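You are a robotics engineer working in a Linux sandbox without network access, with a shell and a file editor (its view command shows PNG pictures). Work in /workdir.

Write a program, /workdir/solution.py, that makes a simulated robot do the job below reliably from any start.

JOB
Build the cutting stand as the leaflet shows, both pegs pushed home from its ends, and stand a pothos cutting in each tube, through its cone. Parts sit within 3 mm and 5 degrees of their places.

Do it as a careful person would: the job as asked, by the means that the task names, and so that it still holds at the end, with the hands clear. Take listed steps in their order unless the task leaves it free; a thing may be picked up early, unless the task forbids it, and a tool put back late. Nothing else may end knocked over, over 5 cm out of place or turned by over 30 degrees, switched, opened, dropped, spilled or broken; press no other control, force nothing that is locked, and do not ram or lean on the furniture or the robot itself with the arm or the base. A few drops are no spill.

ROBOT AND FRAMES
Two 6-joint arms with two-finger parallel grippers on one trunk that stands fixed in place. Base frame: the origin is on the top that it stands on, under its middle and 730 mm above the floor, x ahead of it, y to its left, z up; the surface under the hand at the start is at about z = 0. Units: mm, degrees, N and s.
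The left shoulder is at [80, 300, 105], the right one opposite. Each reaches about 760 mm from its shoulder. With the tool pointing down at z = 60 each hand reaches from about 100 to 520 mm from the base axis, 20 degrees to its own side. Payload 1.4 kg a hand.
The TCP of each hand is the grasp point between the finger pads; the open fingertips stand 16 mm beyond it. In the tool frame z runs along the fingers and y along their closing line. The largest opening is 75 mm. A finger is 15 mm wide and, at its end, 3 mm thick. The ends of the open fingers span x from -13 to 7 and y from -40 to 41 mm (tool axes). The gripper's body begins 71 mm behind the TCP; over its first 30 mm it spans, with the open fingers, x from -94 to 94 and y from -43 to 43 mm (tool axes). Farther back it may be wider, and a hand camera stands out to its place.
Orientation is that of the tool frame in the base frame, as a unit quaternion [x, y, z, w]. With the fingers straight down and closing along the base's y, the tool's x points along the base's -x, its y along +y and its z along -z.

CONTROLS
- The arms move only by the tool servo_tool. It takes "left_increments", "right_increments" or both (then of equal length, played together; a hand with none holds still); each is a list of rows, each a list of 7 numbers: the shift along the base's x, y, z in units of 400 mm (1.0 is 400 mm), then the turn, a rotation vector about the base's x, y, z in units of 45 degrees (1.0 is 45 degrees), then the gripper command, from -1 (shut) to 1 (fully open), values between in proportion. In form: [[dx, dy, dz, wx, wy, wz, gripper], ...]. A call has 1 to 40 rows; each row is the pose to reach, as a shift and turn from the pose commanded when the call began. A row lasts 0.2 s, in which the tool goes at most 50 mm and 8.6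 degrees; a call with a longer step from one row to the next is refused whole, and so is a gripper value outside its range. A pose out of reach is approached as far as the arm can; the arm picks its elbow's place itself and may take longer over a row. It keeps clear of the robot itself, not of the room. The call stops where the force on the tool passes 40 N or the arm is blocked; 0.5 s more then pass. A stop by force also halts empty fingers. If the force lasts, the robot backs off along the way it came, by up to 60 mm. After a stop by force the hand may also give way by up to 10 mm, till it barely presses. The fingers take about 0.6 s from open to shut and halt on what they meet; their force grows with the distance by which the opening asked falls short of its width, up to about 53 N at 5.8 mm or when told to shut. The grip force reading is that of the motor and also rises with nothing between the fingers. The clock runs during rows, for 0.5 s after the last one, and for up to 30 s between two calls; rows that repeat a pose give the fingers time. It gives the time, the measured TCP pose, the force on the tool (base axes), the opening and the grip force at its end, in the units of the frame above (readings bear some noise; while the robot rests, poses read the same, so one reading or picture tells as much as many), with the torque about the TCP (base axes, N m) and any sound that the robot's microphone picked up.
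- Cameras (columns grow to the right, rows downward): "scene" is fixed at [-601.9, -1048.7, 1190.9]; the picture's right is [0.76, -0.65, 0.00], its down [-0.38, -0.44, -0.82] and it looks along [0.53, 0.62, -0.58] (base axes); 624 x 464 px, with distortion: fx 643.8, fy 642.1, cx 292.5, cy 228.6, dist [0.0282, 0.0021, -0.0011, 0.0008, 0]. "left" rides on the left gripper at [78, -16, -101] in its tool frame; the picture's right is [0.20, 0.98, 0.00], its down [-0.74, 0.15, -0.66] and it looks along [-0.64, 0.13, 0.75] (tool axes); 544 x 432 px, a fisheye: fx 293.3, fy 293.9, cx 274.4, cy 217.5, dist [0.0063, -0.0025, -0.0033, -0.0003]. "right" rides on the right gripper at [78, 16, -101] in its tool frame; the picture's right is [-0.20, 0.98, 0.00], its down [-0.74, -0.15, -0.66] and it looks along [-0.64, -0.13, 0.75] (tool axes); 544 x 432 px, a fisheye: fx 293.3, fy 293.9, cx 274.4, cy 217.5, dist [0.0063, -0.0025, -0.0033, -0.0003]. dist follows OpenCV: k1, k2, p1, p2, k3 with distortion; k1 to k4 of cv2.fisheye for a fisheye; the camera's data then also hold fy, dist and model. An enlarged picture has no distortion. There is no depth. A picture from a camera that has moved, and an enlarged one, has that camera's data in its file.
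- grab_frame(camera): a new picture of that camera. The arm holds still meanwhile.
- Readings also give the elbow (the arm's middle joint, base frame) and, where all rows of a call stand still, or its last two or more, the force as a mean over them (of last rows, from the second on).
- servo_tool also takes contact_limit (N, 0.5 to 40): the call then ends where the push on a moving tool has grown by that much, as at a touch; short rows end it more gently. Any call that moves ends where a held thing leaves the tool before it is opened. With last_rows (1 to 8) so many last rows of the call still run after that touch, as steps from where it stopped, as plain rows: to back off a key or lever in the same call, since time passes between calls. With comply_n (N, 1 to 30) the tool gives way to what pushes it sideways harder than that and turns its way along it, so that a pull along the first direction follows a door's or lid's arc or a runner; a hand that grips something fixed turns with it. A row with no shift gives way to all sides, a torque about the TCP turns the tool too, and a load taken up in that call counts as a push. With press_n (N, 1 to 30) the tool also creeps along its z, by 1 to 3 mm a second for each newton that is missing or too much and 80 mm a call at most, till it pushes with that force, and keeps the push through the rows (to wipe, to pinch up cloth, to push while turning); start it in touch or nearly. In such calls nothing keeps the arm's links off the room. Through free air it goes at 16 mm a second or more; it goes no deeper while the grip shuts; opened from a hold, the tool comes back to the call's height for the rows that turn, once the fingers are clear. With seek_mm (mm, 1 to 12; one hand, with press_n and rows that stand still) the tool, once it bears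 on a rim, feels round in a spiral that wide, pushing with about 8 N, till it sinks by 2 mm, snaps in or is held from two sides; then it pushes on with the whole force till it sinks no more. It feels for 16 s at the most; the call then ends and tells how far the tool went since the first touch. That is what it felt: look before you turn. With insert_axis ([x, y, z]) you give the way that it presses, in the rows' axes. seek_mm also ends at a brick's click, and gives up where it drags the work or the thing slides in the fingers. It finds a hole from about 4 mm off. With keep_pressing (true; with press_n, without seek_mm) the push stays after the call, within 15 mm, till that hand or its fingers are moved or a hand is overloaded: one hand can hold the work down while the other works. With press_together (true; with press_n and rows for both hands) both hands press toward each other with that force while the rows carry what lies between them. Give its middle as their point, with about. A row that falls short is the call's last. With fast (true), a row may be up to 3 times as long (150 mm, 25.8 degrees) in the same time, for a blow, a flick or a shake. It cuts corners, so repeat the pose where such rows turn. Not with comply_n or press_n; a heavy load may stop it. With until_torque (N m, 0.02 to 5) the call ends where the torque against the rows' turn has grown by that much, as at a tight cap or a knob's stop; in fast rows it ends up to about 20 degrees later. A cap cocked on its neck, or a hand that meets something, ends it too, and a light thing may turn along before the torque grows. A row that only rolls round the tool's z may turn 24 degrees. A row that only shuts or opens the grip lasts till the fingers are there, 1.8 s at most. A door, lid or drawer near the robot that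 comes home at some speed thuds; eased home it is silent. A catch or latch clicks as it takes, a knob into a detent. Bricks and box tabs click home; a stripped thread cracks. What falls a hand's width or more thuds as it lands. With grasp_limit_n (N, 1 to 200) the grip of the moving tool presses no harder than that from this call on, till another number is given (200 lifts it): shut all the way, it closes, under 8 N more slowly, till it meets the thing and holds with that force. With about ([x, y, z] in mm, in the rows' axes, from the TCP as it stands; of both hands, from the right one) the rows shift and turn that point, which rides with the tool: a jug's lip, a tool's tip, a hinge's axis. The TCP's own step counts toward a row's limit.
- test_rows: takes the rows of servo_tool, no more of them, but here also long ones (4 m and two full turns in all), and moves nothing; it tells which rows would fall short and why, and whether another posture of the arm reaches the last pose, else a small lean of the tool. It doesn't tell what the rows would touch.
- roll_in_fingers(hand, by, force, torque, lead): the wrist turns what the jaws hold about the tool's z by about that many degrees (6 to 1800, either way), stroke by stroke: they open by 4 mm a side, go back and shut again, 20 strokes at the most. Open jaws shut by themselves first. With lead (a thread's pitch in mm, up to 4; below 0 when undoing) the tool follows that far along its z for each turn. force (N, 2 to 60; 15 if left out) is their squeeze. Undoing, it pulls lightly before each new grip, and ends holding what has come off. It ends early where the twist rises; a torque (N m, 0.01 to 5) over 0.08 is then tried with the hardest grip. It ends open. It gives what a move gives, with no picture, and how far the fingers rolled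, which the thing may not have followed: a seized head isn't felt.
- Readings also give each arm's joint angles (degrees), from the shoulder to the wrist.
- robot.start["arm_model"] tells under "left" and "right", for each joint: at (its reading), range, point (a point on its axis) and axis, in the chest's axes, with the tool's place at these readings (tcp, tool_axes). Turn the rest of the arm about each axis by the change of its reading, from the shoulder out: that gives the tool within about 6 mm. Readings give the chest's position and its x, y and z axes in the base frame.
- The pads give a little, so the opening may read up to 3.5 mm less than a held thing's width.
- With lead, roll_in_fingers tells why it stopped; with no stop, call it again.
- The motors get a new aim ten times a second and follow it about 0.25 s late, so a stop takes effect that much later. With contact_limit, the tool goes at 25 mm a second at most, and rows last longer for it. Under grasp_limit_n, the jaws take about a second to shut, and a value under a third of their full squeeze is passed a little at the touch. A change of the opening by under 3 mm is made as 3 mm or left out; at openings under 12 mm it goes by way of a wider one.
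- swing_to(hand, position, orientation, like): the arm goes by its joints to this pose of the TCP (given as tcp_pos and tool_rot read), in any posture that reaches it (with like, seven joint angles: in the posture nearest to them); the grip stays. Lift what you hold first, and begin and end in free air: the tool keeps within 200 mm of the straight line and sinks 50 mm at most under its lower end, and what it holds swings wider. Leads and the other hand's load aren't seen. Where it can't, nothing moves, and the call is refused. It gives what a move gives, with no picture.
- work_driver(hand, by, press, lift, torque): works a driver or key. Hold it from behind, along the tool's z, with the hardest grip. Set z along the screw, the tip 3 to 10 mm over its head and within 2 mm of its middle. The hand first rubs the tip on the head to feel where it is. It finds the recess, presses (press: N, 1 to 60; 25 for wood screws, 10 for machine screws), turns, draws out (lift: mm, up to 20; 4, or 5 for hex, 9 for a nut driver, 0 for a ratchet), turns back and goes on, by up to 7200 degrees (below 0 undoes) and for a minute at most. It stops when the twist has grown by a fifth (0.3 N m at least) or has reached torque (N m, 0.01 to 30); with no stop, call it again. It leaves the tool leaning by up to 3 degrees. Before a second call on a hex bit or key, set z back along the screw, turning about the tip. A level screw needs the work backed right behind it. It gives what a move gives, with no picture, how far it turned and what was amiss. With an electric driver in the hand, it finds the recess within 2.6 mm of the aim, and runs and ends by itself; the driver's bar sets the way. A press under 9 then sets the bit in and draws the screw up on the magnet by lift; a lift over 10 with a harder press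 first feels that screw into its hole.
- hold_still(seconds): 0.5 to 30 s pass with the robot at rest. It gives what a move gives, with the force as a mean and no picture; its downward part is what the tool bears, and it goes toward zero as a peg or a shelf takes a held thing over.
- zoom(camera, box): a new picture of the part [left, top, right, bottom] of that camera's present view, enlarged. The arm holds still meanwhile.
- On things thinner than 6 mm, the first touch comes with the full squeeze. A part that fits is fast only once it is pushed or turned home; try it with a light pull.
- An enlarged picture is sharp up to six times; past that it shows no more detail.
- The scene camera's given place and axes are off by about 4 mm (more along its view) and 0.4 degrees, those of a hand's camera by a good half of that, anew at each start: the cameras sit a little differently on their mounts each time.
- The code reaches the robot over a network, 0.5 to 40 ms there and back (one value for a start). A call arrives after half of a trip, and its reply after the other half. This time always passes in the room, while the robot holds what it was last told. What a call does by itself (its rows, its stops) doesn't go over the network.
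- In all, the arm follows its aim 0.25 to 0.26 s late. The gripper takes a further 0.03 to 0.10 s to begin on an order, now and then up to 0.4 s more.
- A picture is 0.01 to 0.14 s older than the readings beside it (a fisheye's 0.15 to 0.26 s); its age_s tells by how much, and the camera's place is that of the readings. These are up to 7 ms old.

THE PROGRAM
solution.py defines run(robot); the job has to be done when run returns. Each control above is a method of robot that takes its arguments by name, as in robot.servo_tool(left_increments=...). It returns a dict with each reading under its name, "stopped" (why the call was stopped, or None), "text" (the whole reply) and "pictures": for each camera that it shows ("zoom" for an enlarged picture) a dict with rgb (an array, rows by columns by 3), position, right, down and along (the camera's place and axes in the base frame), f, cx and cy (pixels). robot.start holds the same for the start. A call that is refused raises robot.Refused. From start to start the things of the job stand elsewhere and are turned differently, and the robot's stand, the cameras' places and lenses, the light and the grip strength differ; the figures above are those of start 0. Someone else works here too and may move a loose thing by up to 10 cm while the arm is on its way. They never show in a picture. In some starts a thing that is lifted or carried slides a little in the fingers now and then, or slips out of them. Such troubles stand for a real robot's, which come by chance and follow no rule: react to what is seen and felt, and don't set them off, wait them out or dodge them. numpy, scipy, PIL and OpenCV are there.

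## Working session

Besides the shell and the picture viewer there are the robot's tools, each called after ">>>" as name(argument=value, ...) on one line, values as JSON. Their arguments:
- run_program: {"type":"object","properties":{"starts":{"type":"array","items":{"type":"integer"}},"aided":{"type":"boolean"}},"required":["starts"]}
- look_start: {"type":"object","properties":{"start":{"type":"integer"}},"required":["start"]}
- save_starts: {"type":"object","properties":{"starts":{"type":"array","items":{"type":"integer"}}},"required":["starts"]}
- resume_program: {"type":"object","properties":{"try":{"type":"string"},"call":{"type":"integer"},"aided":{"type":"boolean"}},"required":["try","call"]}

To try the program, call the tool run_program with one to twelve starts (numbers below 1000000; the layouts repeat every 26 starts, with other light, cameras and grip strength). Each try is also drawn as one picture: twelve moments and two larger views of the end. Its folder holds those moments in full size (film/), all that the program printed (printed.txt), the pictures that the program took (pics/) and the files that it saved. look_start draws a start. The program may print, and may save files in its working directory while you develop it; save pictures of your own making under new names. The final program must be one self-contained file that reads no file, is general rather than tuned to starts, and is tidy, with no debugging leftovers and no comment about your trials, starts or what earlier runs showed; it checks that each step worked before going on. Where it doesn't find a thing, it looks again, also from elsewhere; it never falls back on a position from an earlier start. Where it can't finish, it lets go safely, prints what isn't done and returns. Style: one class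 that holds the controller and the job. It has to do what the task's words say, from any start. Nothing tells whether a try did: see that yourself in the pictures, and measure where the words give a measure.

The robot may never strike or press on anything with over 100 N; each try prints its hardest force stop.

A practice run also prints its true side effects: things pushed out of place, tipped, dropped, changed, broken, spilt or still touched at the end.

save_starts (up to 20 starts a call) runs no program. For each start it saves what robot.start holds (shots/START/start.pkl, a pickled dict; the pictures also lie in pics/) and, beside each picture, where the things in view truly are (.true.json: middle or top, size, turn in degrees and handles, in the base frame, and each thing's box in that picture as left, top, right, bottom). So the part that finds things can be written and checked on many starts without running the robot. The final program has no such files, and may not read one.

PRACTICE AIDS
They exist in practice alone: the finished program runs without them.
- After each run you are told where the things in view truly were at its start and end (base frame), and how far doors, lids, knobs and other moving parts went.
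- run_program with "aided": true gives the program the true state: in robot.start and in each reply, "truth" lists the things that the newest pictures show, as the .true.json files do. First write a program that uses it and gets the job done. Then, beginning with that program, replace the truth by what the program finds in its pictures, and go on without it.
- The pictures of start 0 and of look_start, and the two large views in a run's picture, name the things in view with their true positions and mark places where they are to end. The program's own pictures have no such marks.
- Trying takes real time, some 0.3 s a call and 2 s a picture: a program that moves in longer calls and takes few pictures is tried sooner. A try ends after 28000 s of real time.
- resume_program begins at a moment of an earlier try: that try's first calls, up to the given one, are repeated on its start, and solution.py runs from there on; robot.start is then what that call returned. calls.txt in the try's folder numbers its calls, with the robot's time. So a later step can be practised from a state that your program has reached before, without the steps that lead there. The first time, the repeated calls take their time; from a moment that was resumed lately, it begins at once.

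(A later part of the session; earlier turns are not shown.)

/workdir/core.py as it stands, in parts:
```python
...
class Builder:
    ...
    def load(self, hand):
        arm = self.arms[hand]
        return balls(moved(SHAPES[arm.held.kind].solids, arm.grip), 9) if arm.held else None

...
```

```bash
cd /workdir; python3 - <<'EOF'
import numpy as np,glob,collections
C=collections.defaultdict(list)
for f in sorted(glob.glob('runs/029_*/grips.txt')):
    for l in open(f):
        name,rest=l.split(' ',1); p=[list(map(float,q.split())) for q in rest.split('|')]
        if name[0]=='L':
            o,F,d=p[1][3:6]
            k='free' if o<1.5 else 'D' if F>15 else 'C' if d>2.65 else 'A' if o-F/9.1>3.35 else 'B'
            C[name,k].append((p[0][3],round(o-F/9.1,1),d))
for k in sorted(C): 
    a=np.array(C[k]); print(k,len(a),'start',np.round(a[:,0].mean(),2),np.round(a[:,0].std(),2),'order',np.round(a[:,1].mean(),2),np.round(a[:,1].std(),2),'dur',np.round(a[:,2].mean(),2), sorted(a[:,1]) if k[1] in('free','D') else '')
R=np.load('tmp/mix.npy')
m=(R[:,12]>3)&(R[:,12]<25)
print('pos mode: ask vs order'); 
for lim in (200,7):
  for lo in np.arange(1,4.6,.4):
    k=m&(R[:,9]==lim)&(R[:,8]>=lo)&(R[:,8]<lo+.4); print(lim,f'{lo:.1f}',' '.join(f'{r[11]:.1f}/{r[12]:.0f}' for r in R[k][:22]))
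m=(R[:,12]>25)&(R[:,8]<1.7)
print(sorted((r[8],r[9],r[11],r[12]) for r in R[m].tolist()))
EOF
```

```text
('L3', 'A') 10 start 21.9 0.21 order 3.87 0.45 dur 2.3 
('L3', 'B') 24 start 21.71 0.13 order 2.97 0.24 dur 2.36 
('L3', 'C') 18 start 22.07 0.37 order 2.69 0.43 dur 2.86 
('L3', 'D') 8 start 21.9 0.12 order 0.96 0.49 dur 2.36 [np.float64(0.2), np.float64(0.2), np.float64(0.7), np.float64(1.1), np.float64(1.3), np.float64(1.3), np.float64(1.4), np.float64(1.5)]
('L5', 'A') 9 start 21.83 0.12 order 3.81 0.33 dur 2.27 
('L5', 'B') 23 start 21.82 0.35 order 2.83 0.36 dur 2.32 
('L5', 'C') 15 start 22.05 0.37 order 2.45 0.34 dur 2.86 
('L5', 'D') 2 start 21.9 0.0 order 0.85 0.55 dur 2.35 [np.float64(0.3), np.float64(1.4)]
('L5', 'free') 11 start 22.07 0.09 order 0.21 0.33 dur 2.34 [np.float64(0.0), np.float64(-0.0), np.float64(0.0), np.float64(-0.0), np.float64(-0.0), np.float64(-0.0), np.float64(-0.0), np.float64(0.3), np.float64(0.3), np.float64(0.7), np.float64(1.0)]
('L9', 'A') 5 start 22.1 0.19 order 3.64 0.22 dur 2.18 
('L9', 'B') 28 start 21.96 0.26 order 2.33 0.4 dur 2.37 
('L9', 'C') 1 start 22.2 0.0 order 1.8 0.0 dur 3.1 
('L9', 'D') 2 start 22.0 0.0 order 1.05 0.25 dur 2.5 [np.float64(0.8), np.float64(1.3)]
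('L9', 'free') 12 start 21.88 0.08 order -1.97 1.66 dur 2.3 [np.float64(-3.4), np.float64(-3.4), np.float64(-3.4), np.float64(-3.4), np.float64(-3.4), np.float64(-3.3), np.float64(-3.3), np.float64(0.0), np.float64(-0.0), np.float64(0.0), np.float64(-0.0), np.float64(0.0)]
pos mode: ask vs order
200 1.0 
200 1.4 2.7/8 2.7/10 3.4/15 3.2/13 3.2/9 2.8/12 2.8/12 3.0/12 2.4/7 2.4/5 3.5/15 3.5/16 3.2/12 3.0/12 2.4/9 2.4/7 3.5/13 3.0/12
200 1.8 3.0/8 3.0/6 2.7/6 3.2/14 3.5/12 3.2/12 3.2/8 3.1/8 2.9/9 3.2/12 3.2/10 3.0/8 2.4/3 2.4/5 3.2/10 2.7/5 2.4/6 3.6/12 3.5/13 2.8/8 3.0/5 2.2/4
200 2.2 3.4/11 3.4/12 3.0/5 3.5/11 3.2/5 3.1/4 3.2/6 3.2/8 3.2/7 3.5/8 2.4/3 3.0/8 3.0/4 2.7/5 2.7/6 2.7/4 2.7/4 4.0/11 3.8/12 3.2/7 3.5/8 2.8/6
200 2.6 3.0/6 3.0/5 2.7/5 3.8/8 4.1/7 3.0/7 2.7/6 2.7/5 2.7/6 3.5/9 2.5/4
200 3.0 3.0/4 3.6/7 3.2/7 3.5/7 3.8/5 2.7/3 4.0/8 3.2/8 3.5/7 4.0/4 3.0/4
200 3.4 3.4/3 3.0/3 3.8/4 3.5/4 4.3/7 3.8/5
200 3.8 4.3/7 3.8/4 4.2/8
200 4.2 3.8/3
7 1.0 2.7/8 2.7/6 2.7/8 3.1/8 2.4/7 2.3/8 3.2/9 3.0/19 3.8/7 3.5/18 2.4/6 2.2/7 2.4/7 3.0/20 3.5/8 2.5/8 2.2/7
7 1.4 0.0/11 3.4/6 3.2/8 2.8/9 2.3/9 3.0/23 3.5/19 3.8/8 0.0/14 3.0/8 2.4/7 2.2/18
7 1.8 2.7/6 3.2/8 3.0/24 2.4/18 2.2/17
7 2.2 3.7/7 3.4/5 2.9/7 3.5/7 3.2/11 3.2/7 2.7/12 4.3/6
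7 2.6 2.9/14 3.8/8 4.1/7 3.3/19
7 3.0 3.4/4 3.5/4 3.1/3 3.5/7 3.2/6
7 3.4 4.2/4 3.8/4 3.2/4
7 3.8 3.4/4 3.8/4 3.8/4 4.5/5 4.0/9
7 4.2 4.0/3
[(1.0, 200.0, 0.0, 39.3), (1.0, 200.0, 0.0, 39.9), (1.0, 200.0, 0.0, 45.5), (1.0, 200.0, 1.5, 58.8), (1.0, 200.0, 1.9, 53.7), (1.1, 7.0, 0.0, 42.4), (1.1, 200.0, 0.0, 45.4), (1.1, 200.0, 1.6, 58.8), (1.1, 200.0, 2.2, 58.9), (1.1, 200.0, 2.7, 58.6), (1.2, 7.0, 0.0, 31.3), (1.2, 7.0, 3.0, 25.4), (1.2, 200.0, 0.0, 39.4), (1.2, 200.0, 0.0, 39.5), (1.2, 200.0, 0.0, 40.5), (1.2, 200.0, 0.0, 45.1), (1.2, 200.0, 0.0, 45.2), (1.2, 200.0, 0.0, 45.2), (1.2, 200.0, 0.0, 45.6), (1.2, 200.0, 0.0, 45.7), (1.2, 200.0, 0.0, 45.8), (1.2, 200.0, 1.4, 52.3), (1.2, 200.0, 1.4, 59.1), (1.2, 200.0, 1.4, 59.4), (1.2, 200.0, 1.5, 52.7), (1.2, 200.0, 1.5, 53.4), (1.2, 200.0, 1.6, 53.0), (1.2, 200.0, 1.9, 52.0), (1.2, 200.0, 2.2, 52.2), (1.2, 200.0, 2.2, 52.7), (1.2, 200.0, 2.2, 58.8), (1.2, 200.0, 2.3, 52.9), (1.3, 7.0, 0.0, 26.6), (1.3, 7.0, 0.0, 29.4), (1.3, 7.0, 2.7, 26.6), (1.3, 200.0, 0.0, 39.4), (1.3, 200.0, 0.0, 39.4), (1.3, 200.0, 0.0, 40.3), (1.3, 200.0, 0.0, 40.4), (1.3, 200.0, 0.0, 41.7), (1.3, 200.0, 0.0, 43.8), (1.3, 200.0, 0.0, 44.1), (1.3, 200.0, 0.0, 44.6), (1.3, 200.0, 0.0, 45.0), (1.3, 200.0, 0.0, 45.1), (1.3, 200.0, 0.0, 45.3), (1.3, 200.0, 0.0, 45.3), (1.3, 200.0, 0.0, 45.9), (1.3, 200.0, 1.5, 53.3), (1.3, 200.0, 1.6, 52.6), (1.3, 200.0, 2.2, 52.9), (1.3, 200.0, 2.2, 58.8), (1.3, 200.0, 2.6, 51.9), (1.3, 200.0, 2.6, 52.3), (1.4, 7.0, 0.0, 34.0), (1.4, 7.0, 1.9, 27.6), (1.4, 200.0, 0.0, 42.4), (1.4, 200.0, 0.0, 43.8), (1.4, 200.0, 0.0, 45.0), (1.4, 200.0, 0.0, 45.1), (1.4, 200.0, 0.0, 45.2), (1.4, 200.0, 0.0, 45.3), (1.4, 200.0, 0.0, 45.4), (1.4, 200.0, 1.0, 60.3), (1.4, 200.0, 1.6, 52.4), (1.4, 200.0, 1.6, 53.1), (1.4, 200.0, 1.9, 52.9), (1.4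, 200.0, 2.2, 51.9), (1.4, 200.0, 2.2, 52.0), (1.5, 200.0, 0.0, 45.5), (1.5, 200.0, 0.0, 45.7), (1.6, 7.0, 1.9, 53.2), (1.6, 200.0, 1.5, 52.8)]
```

```bash
cd /workdir; ls; wc -l core.py dev.py dev_c.py; cat dev_c.py; cat mk.sh
```

```text
__pycache__
core.py
dev.py
dev_b.py
dev_c.py
dev_collect.py
dev_probe.py
dev_s.py
dev_x.py
lg.sh
lib.py
mk.sh
pics
runs
sheet.py
shots
solution.py
start0
state
tmp
vis.py
  2186 core.py
   132 dev.py
    35 dev_c.py
  2353 total
STARTS = [104, 108, 112, 111, 113, 130, 134, 138, 131]
PROT = {'L5': [(22, 5), (0, 5)], 'L3': [(22, 3), (0, 3)], 'P4': [(22, 200), (4.0, 200)], 'P8-3.5': [(22, 200), (8, 200), (3.5, 200)],
        'P1.5': [(22, 200), (1.5, 200)], 'L9': [(22, 9), (0, 9)]}
PLAN = [('L5', 'P4', 'P8-3.5'), ('L3', 'P4', 'P1.5'), ('L5', 'P8-3.5', 'L9'), ('L9', 'L3', 'P1.5'), ('L5', 'P4', 'P1.5'),
        ('L3', 'P8-3.5', 'L9'), ('L5', 'P4', 'P8-3.5'), ('L3', 'P1.5', 'L9'), ('L5', 'L3', 'P8-3.5')]
def run(robot):
    b = begin(robot); b.survey(); b.searching = False
    plan = list(PLAN[STARTS.index(START)]); plan.insert(2, 'mix')
    out = open('grips.txt', 'w', buffering=1); rng = np.random.default_rng(START)
    def ask(h, a, limit, moving=False):
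        t = R.t; b.arms[h].asked = a; g = 2 * a / 75 - 1
        rows = [[0, 0, (0.3 * (k % 2 == 0) / 400) * moving, 0, 0, 0, g] for k in range(4)]
        b.take_reply(b.robot.servo_tool(**{h + '_increments': rows}, grasp_limit_n=limit))
        return f"{a:.1f} {limit} {int(moving)} {b.arms[h].opening} {b.reply[h + '_finger_force']} {R.t - t:.1f} {int(bool(b.reply['stopped']))}"
    for t in sorted(b.loose('cutting'), key=lambda t: t.T[0, 3]):
        try:
            if b.lying_on(t): continue
            b.measured(t)
            m = b.cheapest(b.plan_direct(t, s) for s in STEPS['cutting'][1:3]) or b.plan_aside(t)
            if not m: log('=== no move'); continue
            h, arm = m.hand, b.arms[m.hand]; name = plan.pop(0)
            log('=== take', t.serial, name, desc(b, m))
            b.hover(m, t.T @ m.grip); b.find_again(h, t); b.close_in(m, t.T @ m.grip)
            forces = []
            for k in range(90 if name == 'mix' else 12):
                if name == 'mix':
                    limit = int(rng.choice([200, 200, 7])); s = float(rng.choice([22, 15, 12, 9, 7.5]))
                    r = [ask(h, s, limit), ask(h, float(rng.uniform(1, 4.6)), limit, rng.random() < 0.35)]
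                else: r = [ask(h, *p) for p in PROT[name]]
                print(name, ' | '.join(r), file=out); forces.append(round(b.reply[h + '_finger_force']))
            ask(h, 22, 200); b.let_go(h, 22, m.take.way)
            print(name, apply(t.T, (0, 25, 112))[:2].round(), forces if name != 'mix' else '')
        except RuntimeError as x:
            log('=== TROUBLE', x); print(x); t.lost = False
    b.finish()
#!/bin/bash
cd /workdir; { echo "import os; os.environ['OMP_NUM_THREADS']=os.environ['OPENBLAS_NUM_THREADS']='1'"; cat core.py "$@"; } > solution.py; python3 -m py_compile solution.py
```

```bash
cd /workdir; grep -n "^    def \|^def \|^class " core.py | awk -F'[ (]+' '{printf "%s %s; ", $1, ($2=="def"?$3:$2)}'
```

```text
15:def shift; 22:def turn; 32:def flat; 36:def yaw_of; 40:def inverse; 47:def apply; 54:def twist; 62:def untwist; 66:def axes; 73:def norm; 77:def unit; 81:def grid; 85:def span; 92:def box; 97:def drum; 101:def rod; 108:def moved; 112:def corners; 116:def distance; 123:def balls; 136:def free_share; 152:def hidden; 190:def frames; 200:def joints_for; 217:def gravity_torques; 227:def joint_errors; 234:def finger_thickness; 238:def hand_solids; 250:def hand_balls; 261:def parked; 271:def line; 277:def loop; 281:def rectangle; 285:def circle; 290:def cuboid; 299:def shape; 305:def moved_edges; 309:def joined; 317:def upright_shape; 325:def cone_shape; 331:def block_shape; 373:def part; 414:def entry; 450:def rests; 459:def lying; 495:def camera_pose; 499:def lens_pixels; 511:def make_view; 517:def tones; 523:def pixels; 527:def sample; 533:def shows; 538:def outline; 550:def visible_edges; 566:def nearest_edges; 582:def fit; 606:def edge_maps; 621:def match; 634:def best_fit; 650:def locate; 659:def locate_along; 665:def locate_held;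 677:def warmth; 691:def onto_plane; 700:def coarse_rays; 707:def trust; 716:def overhead; 732:def from_above; 742:def spot; 782:def green_maps; 795:def softened; 799:def green_marks; 810:def greenness; 816:def green_share; 823:def fit_cutting; 840:def fit_lying_cutting; 845:def fit_standing_cutting; 854:def stem_guesses; 876:def spot_cuttings; 890:def erase_cutting; 901:class Builder:; 902: __init__; 922: read_joints; 930: joints; 935: payload; 939: tool; 942: camera; 946: solve; 949: slack; 954: arm_solids; 961: add; 966: put; 973: solids; 976: known; 979: blockers; 982: other_arm; 986: obstacles; 993: clearance; 996: gaps; 1028: load; 1032: travel_of; 1037: between; 1041: rising; 1056: escaping; 1068: find_way; 1106: bearing; 1112: command; 1136: lose; 1146: take_reply; 1156: motor_angles; 1159: follow; 1175: go; 1182: go_to; 1186: reach; 1192: glide; 1199: wiggle; 1205: pressing; 1211: settle; 1221: set_fingers; 1226: park; 1230: begin_search; 1242: look; 1256: in_sight; 1270: tour; 1280: scan; 1307: viewpoints; 1328: close_views; 1339: board_in_camera; 1344: calibration_postures; 1365: sight_board; 1378: adjust; 1401: calibrate; 1418: first_sight_of_board; 1432: missing; 1435: greens; 1446: guesses; 1459: admit; 1474: take_stock; 1490: survey; 1497: access; 1543: usable; 1547: possible; 1550: ways_to_take; 1562: ways_to_seat; 1569: leaf_turns; 1575: before_seat; 1580: best_move; 1592: cheapest; 1601: free_places; 1616: rests_for; 1624: plan_direct; 1632: plan_relay; 1652: places_for; 1662: plan_aside; 1666: loose; 1669: gap; 1673: lying_on; 1678: plan_clearing; 1690: next_move; 1708: stand; 1711: free_seats; 1714: nearest_seat; 1717: offset; 1724: host_of; 1732: note; 1739: accept; 1744: round_seat; 1749: sight; 1771: find_stand; 1779: find_again; 1794: look_closely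; 1813: measured; 1821: search; 1837: find_lost; 1858: sight_cutting_in_hand; 1866: note_grip; 1872: check_grip; 1891: witness_grip; 1899: sight_seat; 1923: hover; 1929: close_in; 1939: holds; 1942: take; 1963: let_go; 1970: release; 1979: to_tool; 1984: set_down; 1995: put_away; 2009: aim_at_seat; 2022: left_to_go; 2025: line_up; 2031: feel_in; 2044: push_in; 2057: lower_in; 2075: back_out; 2083: mount; 2093: squeeze_home; 2122: advance; 2146: step; 2159: lay_down; 2168: finish; 2178: work; 2185:def run; 
```

```bash
cd /workdir; cat tmp/gr.py | head -40; grep -h "^mix" runs/029_start104/grips.txt | head -50
```

```text
import glob,collections,numpy as np
rows=[]
for f in sorted(glob.glob('/workdir/runs/029_*/grips.txt')):
    st=f.split('start')[1][:3]; seq=collections.OrderedDict()
    for l in open(f):
        name,rest=l.split(' ',1); parts=[list(map(float,p.split())) for p in rest.split('|')]
        seq.setdefault(name,[]).append(parts)
        if name=='mix': rows.append([int(st)]+parts[0]+parts[1])
    for k,v in seq.items():
        if k[0]=='L' or k=='P1.5': print(st,k,' '.join(f'{p[-1][3]:.1f}/{p[-1][4]:.0f}/{p[-1][5]:.1f}' for p in v))
R=np.array(rows); np.save('/workdir/tmp/mix.npy',R)
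hi=R[:,12]>35
print(len(R),hi.sum())
for name,col,vals in (('start',0,np.unique(R[:,0])),('from',1,(22,15,12,9,7.5)),('limit',2,(200,7)),('moving',10,(0,1))):
    print(name,[(v,int((hi&(R[:,col]==v)).sum()),int((R[:,col]==v).sum())) for v in vals])
for lo in np.arange(1,4.6,.4):
    m=(R[:,8]>=lo)&(R[:,8]<lo+.4); print(f'{lo:.1f}',hi[m].sum(),m.sum(),'contact',(R[m,12]>1.5).sum())
mix 7.5 7 0 6.5 0.0 2.0 0 | 3.5 7 1 4.2 4.3 0.9 1
mix 22.0 200 0 22.0 0.0 1.3 0 | 2.4 200 0 3.4 11.3 1.8 0
mix 9.0 200 0 9.1 0.1 1.3 0 | 2.5 200 0 3.4 11.9 2.1 0
mix 7.5 200 0 6.8 0.0 1.3 0 | 1.2 200 0 2.3 52.9 1.5 0
mix 9.0 7 0 8.7 0.0 1.6 0 | 4.0 7 1 4.2 0.7 2.0 0
mix 12.0 7 0 12.2 0.2 1.6 0 | 2.3 7 1 2.3 53.1 1.6 1
mix 9.0 7 0 8.4 0.1 1.4 0 | 3.0 7 0 3.4 3.6 1.5 0
mix 15.0 7 0 15.6 0.0 1.6 0 | 3.5 7 1 4.2 0.1 2.4 0
mix 7.5 7 0 6.5 0.1 1.4 0 | 2.8 7 1 2.3 52.6 1.8 0
mix 12.0 7 0 12.2 0.1 1.6 0 | 3.6 7 0 4.2 0.2 1.7 0
mix 7.5 200 0 8.4 0.1 1.3 0 | 3.8 200 0 4.6 0.0 1.6 0
mix 15.0 200 0 15.6 0.0 1.5 0 | 3.5 200 0 3.4 3.1 1.6 0
mix 12.0 200 0 12.5 0.0 1.5 0 | 4.1 200 1 4.9 0.0 1.6 0
mix 22.0 200 0 21.7 0.0 1.5 0 | 1.9 200 0 3.0 7.6 1.5 0
mix 15.0 200 0 14.8 0.0 1.6 0 | 4.2 200 0 4.2 0.1 1.5 0
mix 15.0 200 0 15.2 0.1 1.6 0 | 2.4 200 0 1.9 52.1 1.0 1
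mix 12.0 200 0 11.8 0.1 1.6 0 | 1.4 200 0 1.9 52.9 1.5 0
mix 9.0 200 0 9.5 0.1 1.6 0 | 3.7 200 0 3.4 1.5 1.3 0
mix 12.0 200 0 12.5 0.0 1.5 0 | 4.0 200 0 4.9 0.1 1.6 0
mix 22.0 200 0 22.0 0.1 1.5 0 | 3.5 200 0 4.2 0.2 1.6 0
mix 15.0 7 0 14.8 0.0 1.3 0 | 2.4 7 1 1.9 52.7 1.8 0
mix 9.0 7 0 9.9 0.0 1.5 0 | 4.3 7 1 3.8 0.7 1.5 0
mix 15.0 200 0 14.8 0.0 1.6 0 | 3.9 200 0 3.4 1.0 1.5 0
mix 7.5 200 0 7.2 0.0 1.4 0 | 3.8 200 0 4.2 0.2 1.3 0
mix 15.0 200 0 15.2 0.1 1.6 0 | 2.0 200 0 1.9 53.1 1.2 1
mix 9.0 200 0 9.9 0.0 1.5 0 | 3.0 200 0 3.0 2.2 1.8 0
mix 12.0 200 0 12.2 0.0 1.3 0 | 3.2 200 0 3.0 4.1 1.6 0
mix 12.0 200 0 12.2 0.0 1.3 0 | 4.5 200 0 4.2 0.1 1.5 0
mix 12.0 200 0 12.2 0.2 1.6 0 | 2.2 200 0 1.9 52.7 1.0 1
mix 22.0 200 0 22.0 0.1 1.6 0 | 2.8 200 1 3.8 0.1 1.5 0
mix 7.5 200 0 7.6 0.1 1.4 0 | 2.5 200 1 3.0 1.8 1.2 1
mix 12.0 200 0 12.2 0.0 1.6 0 | 2.0 200 1 1.9 53.0 1.3 1
mix 12.0 200 0 11.8 0.0 1.5 0 | 2.6 200 1 3.0 6.3 1.5 0
mix 15.0 200 0 14.8 0.0 1.6 0 | 2.1 200 0 3.0 6.5 1.3 0
mix 15.0 200 0 14.8 0.1 1.6 0 | 2.3 200 1 3.0 5.4 1.5 0
mix 9.0 7 0 9.9 0.1 1.6 0 | 3.3 7 0 3.4 0.1 6.1 0
mix 15.0 200 0 14.4 0.1 1.5 0 | 1.6 200 1 2.7 8.2 1.6 0
mix 7.5 200 0 7.6 0.0 1.5 0 | 1.3 200 0 1.5 53.3 1.6 0
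mix 12.0 200 0 11.8 0.1 1.3 0 | 3.4 200 0 3.4 0.3 2.0 0
mix 7.5 200 0 7.2 0.0 1.3 0 | 2.7 200 1 3.0 5.0 1.5 0
mix 12.0 7 0 12.2 0.1 1.4 0 | 2.6 7 0 1.5 53.1 2.0 0
mix 22.0 200 0 21.7 0.1 1.6 0 | 2.5 200 1 1.5 52.9 2.0 0
mix 7.5 7 0 7.2 0.2 1.4 0 | 2.6 7 1 1.5 52.8 1.5 0
mix 22.0 7 0 21.7 0.1 1.6 0 | 3.4 7 1 3.4 0.4 2.3 0
mix 7.5 7 0 6.8 0.1 1.5 0 | 2.8 7 0 1.9 53.2 2.2 1
mix 12.0 200 0 11.8 0.1 1.6 0 | 3.9 200 0 3.4 0.0 1.3 0
mix 22.0 200 0 21.7 0.1 1.6 0 | 4.0 200 0 3.4 0.9 1.5 0
mix 22.0 200 0 22.4 0.0 1.5 0 | 3.3 200 1 3.0 1.9 1.6 0
mix 12.0 200 0 12.2 0.1 1.5 0 | 2.3 200 0 1.9 53.0 1.1 1
mix 15.0 200 0 14.8 0.1 1.7 0 | 4.5 200 0 3.4 0.0 1.6 0
```

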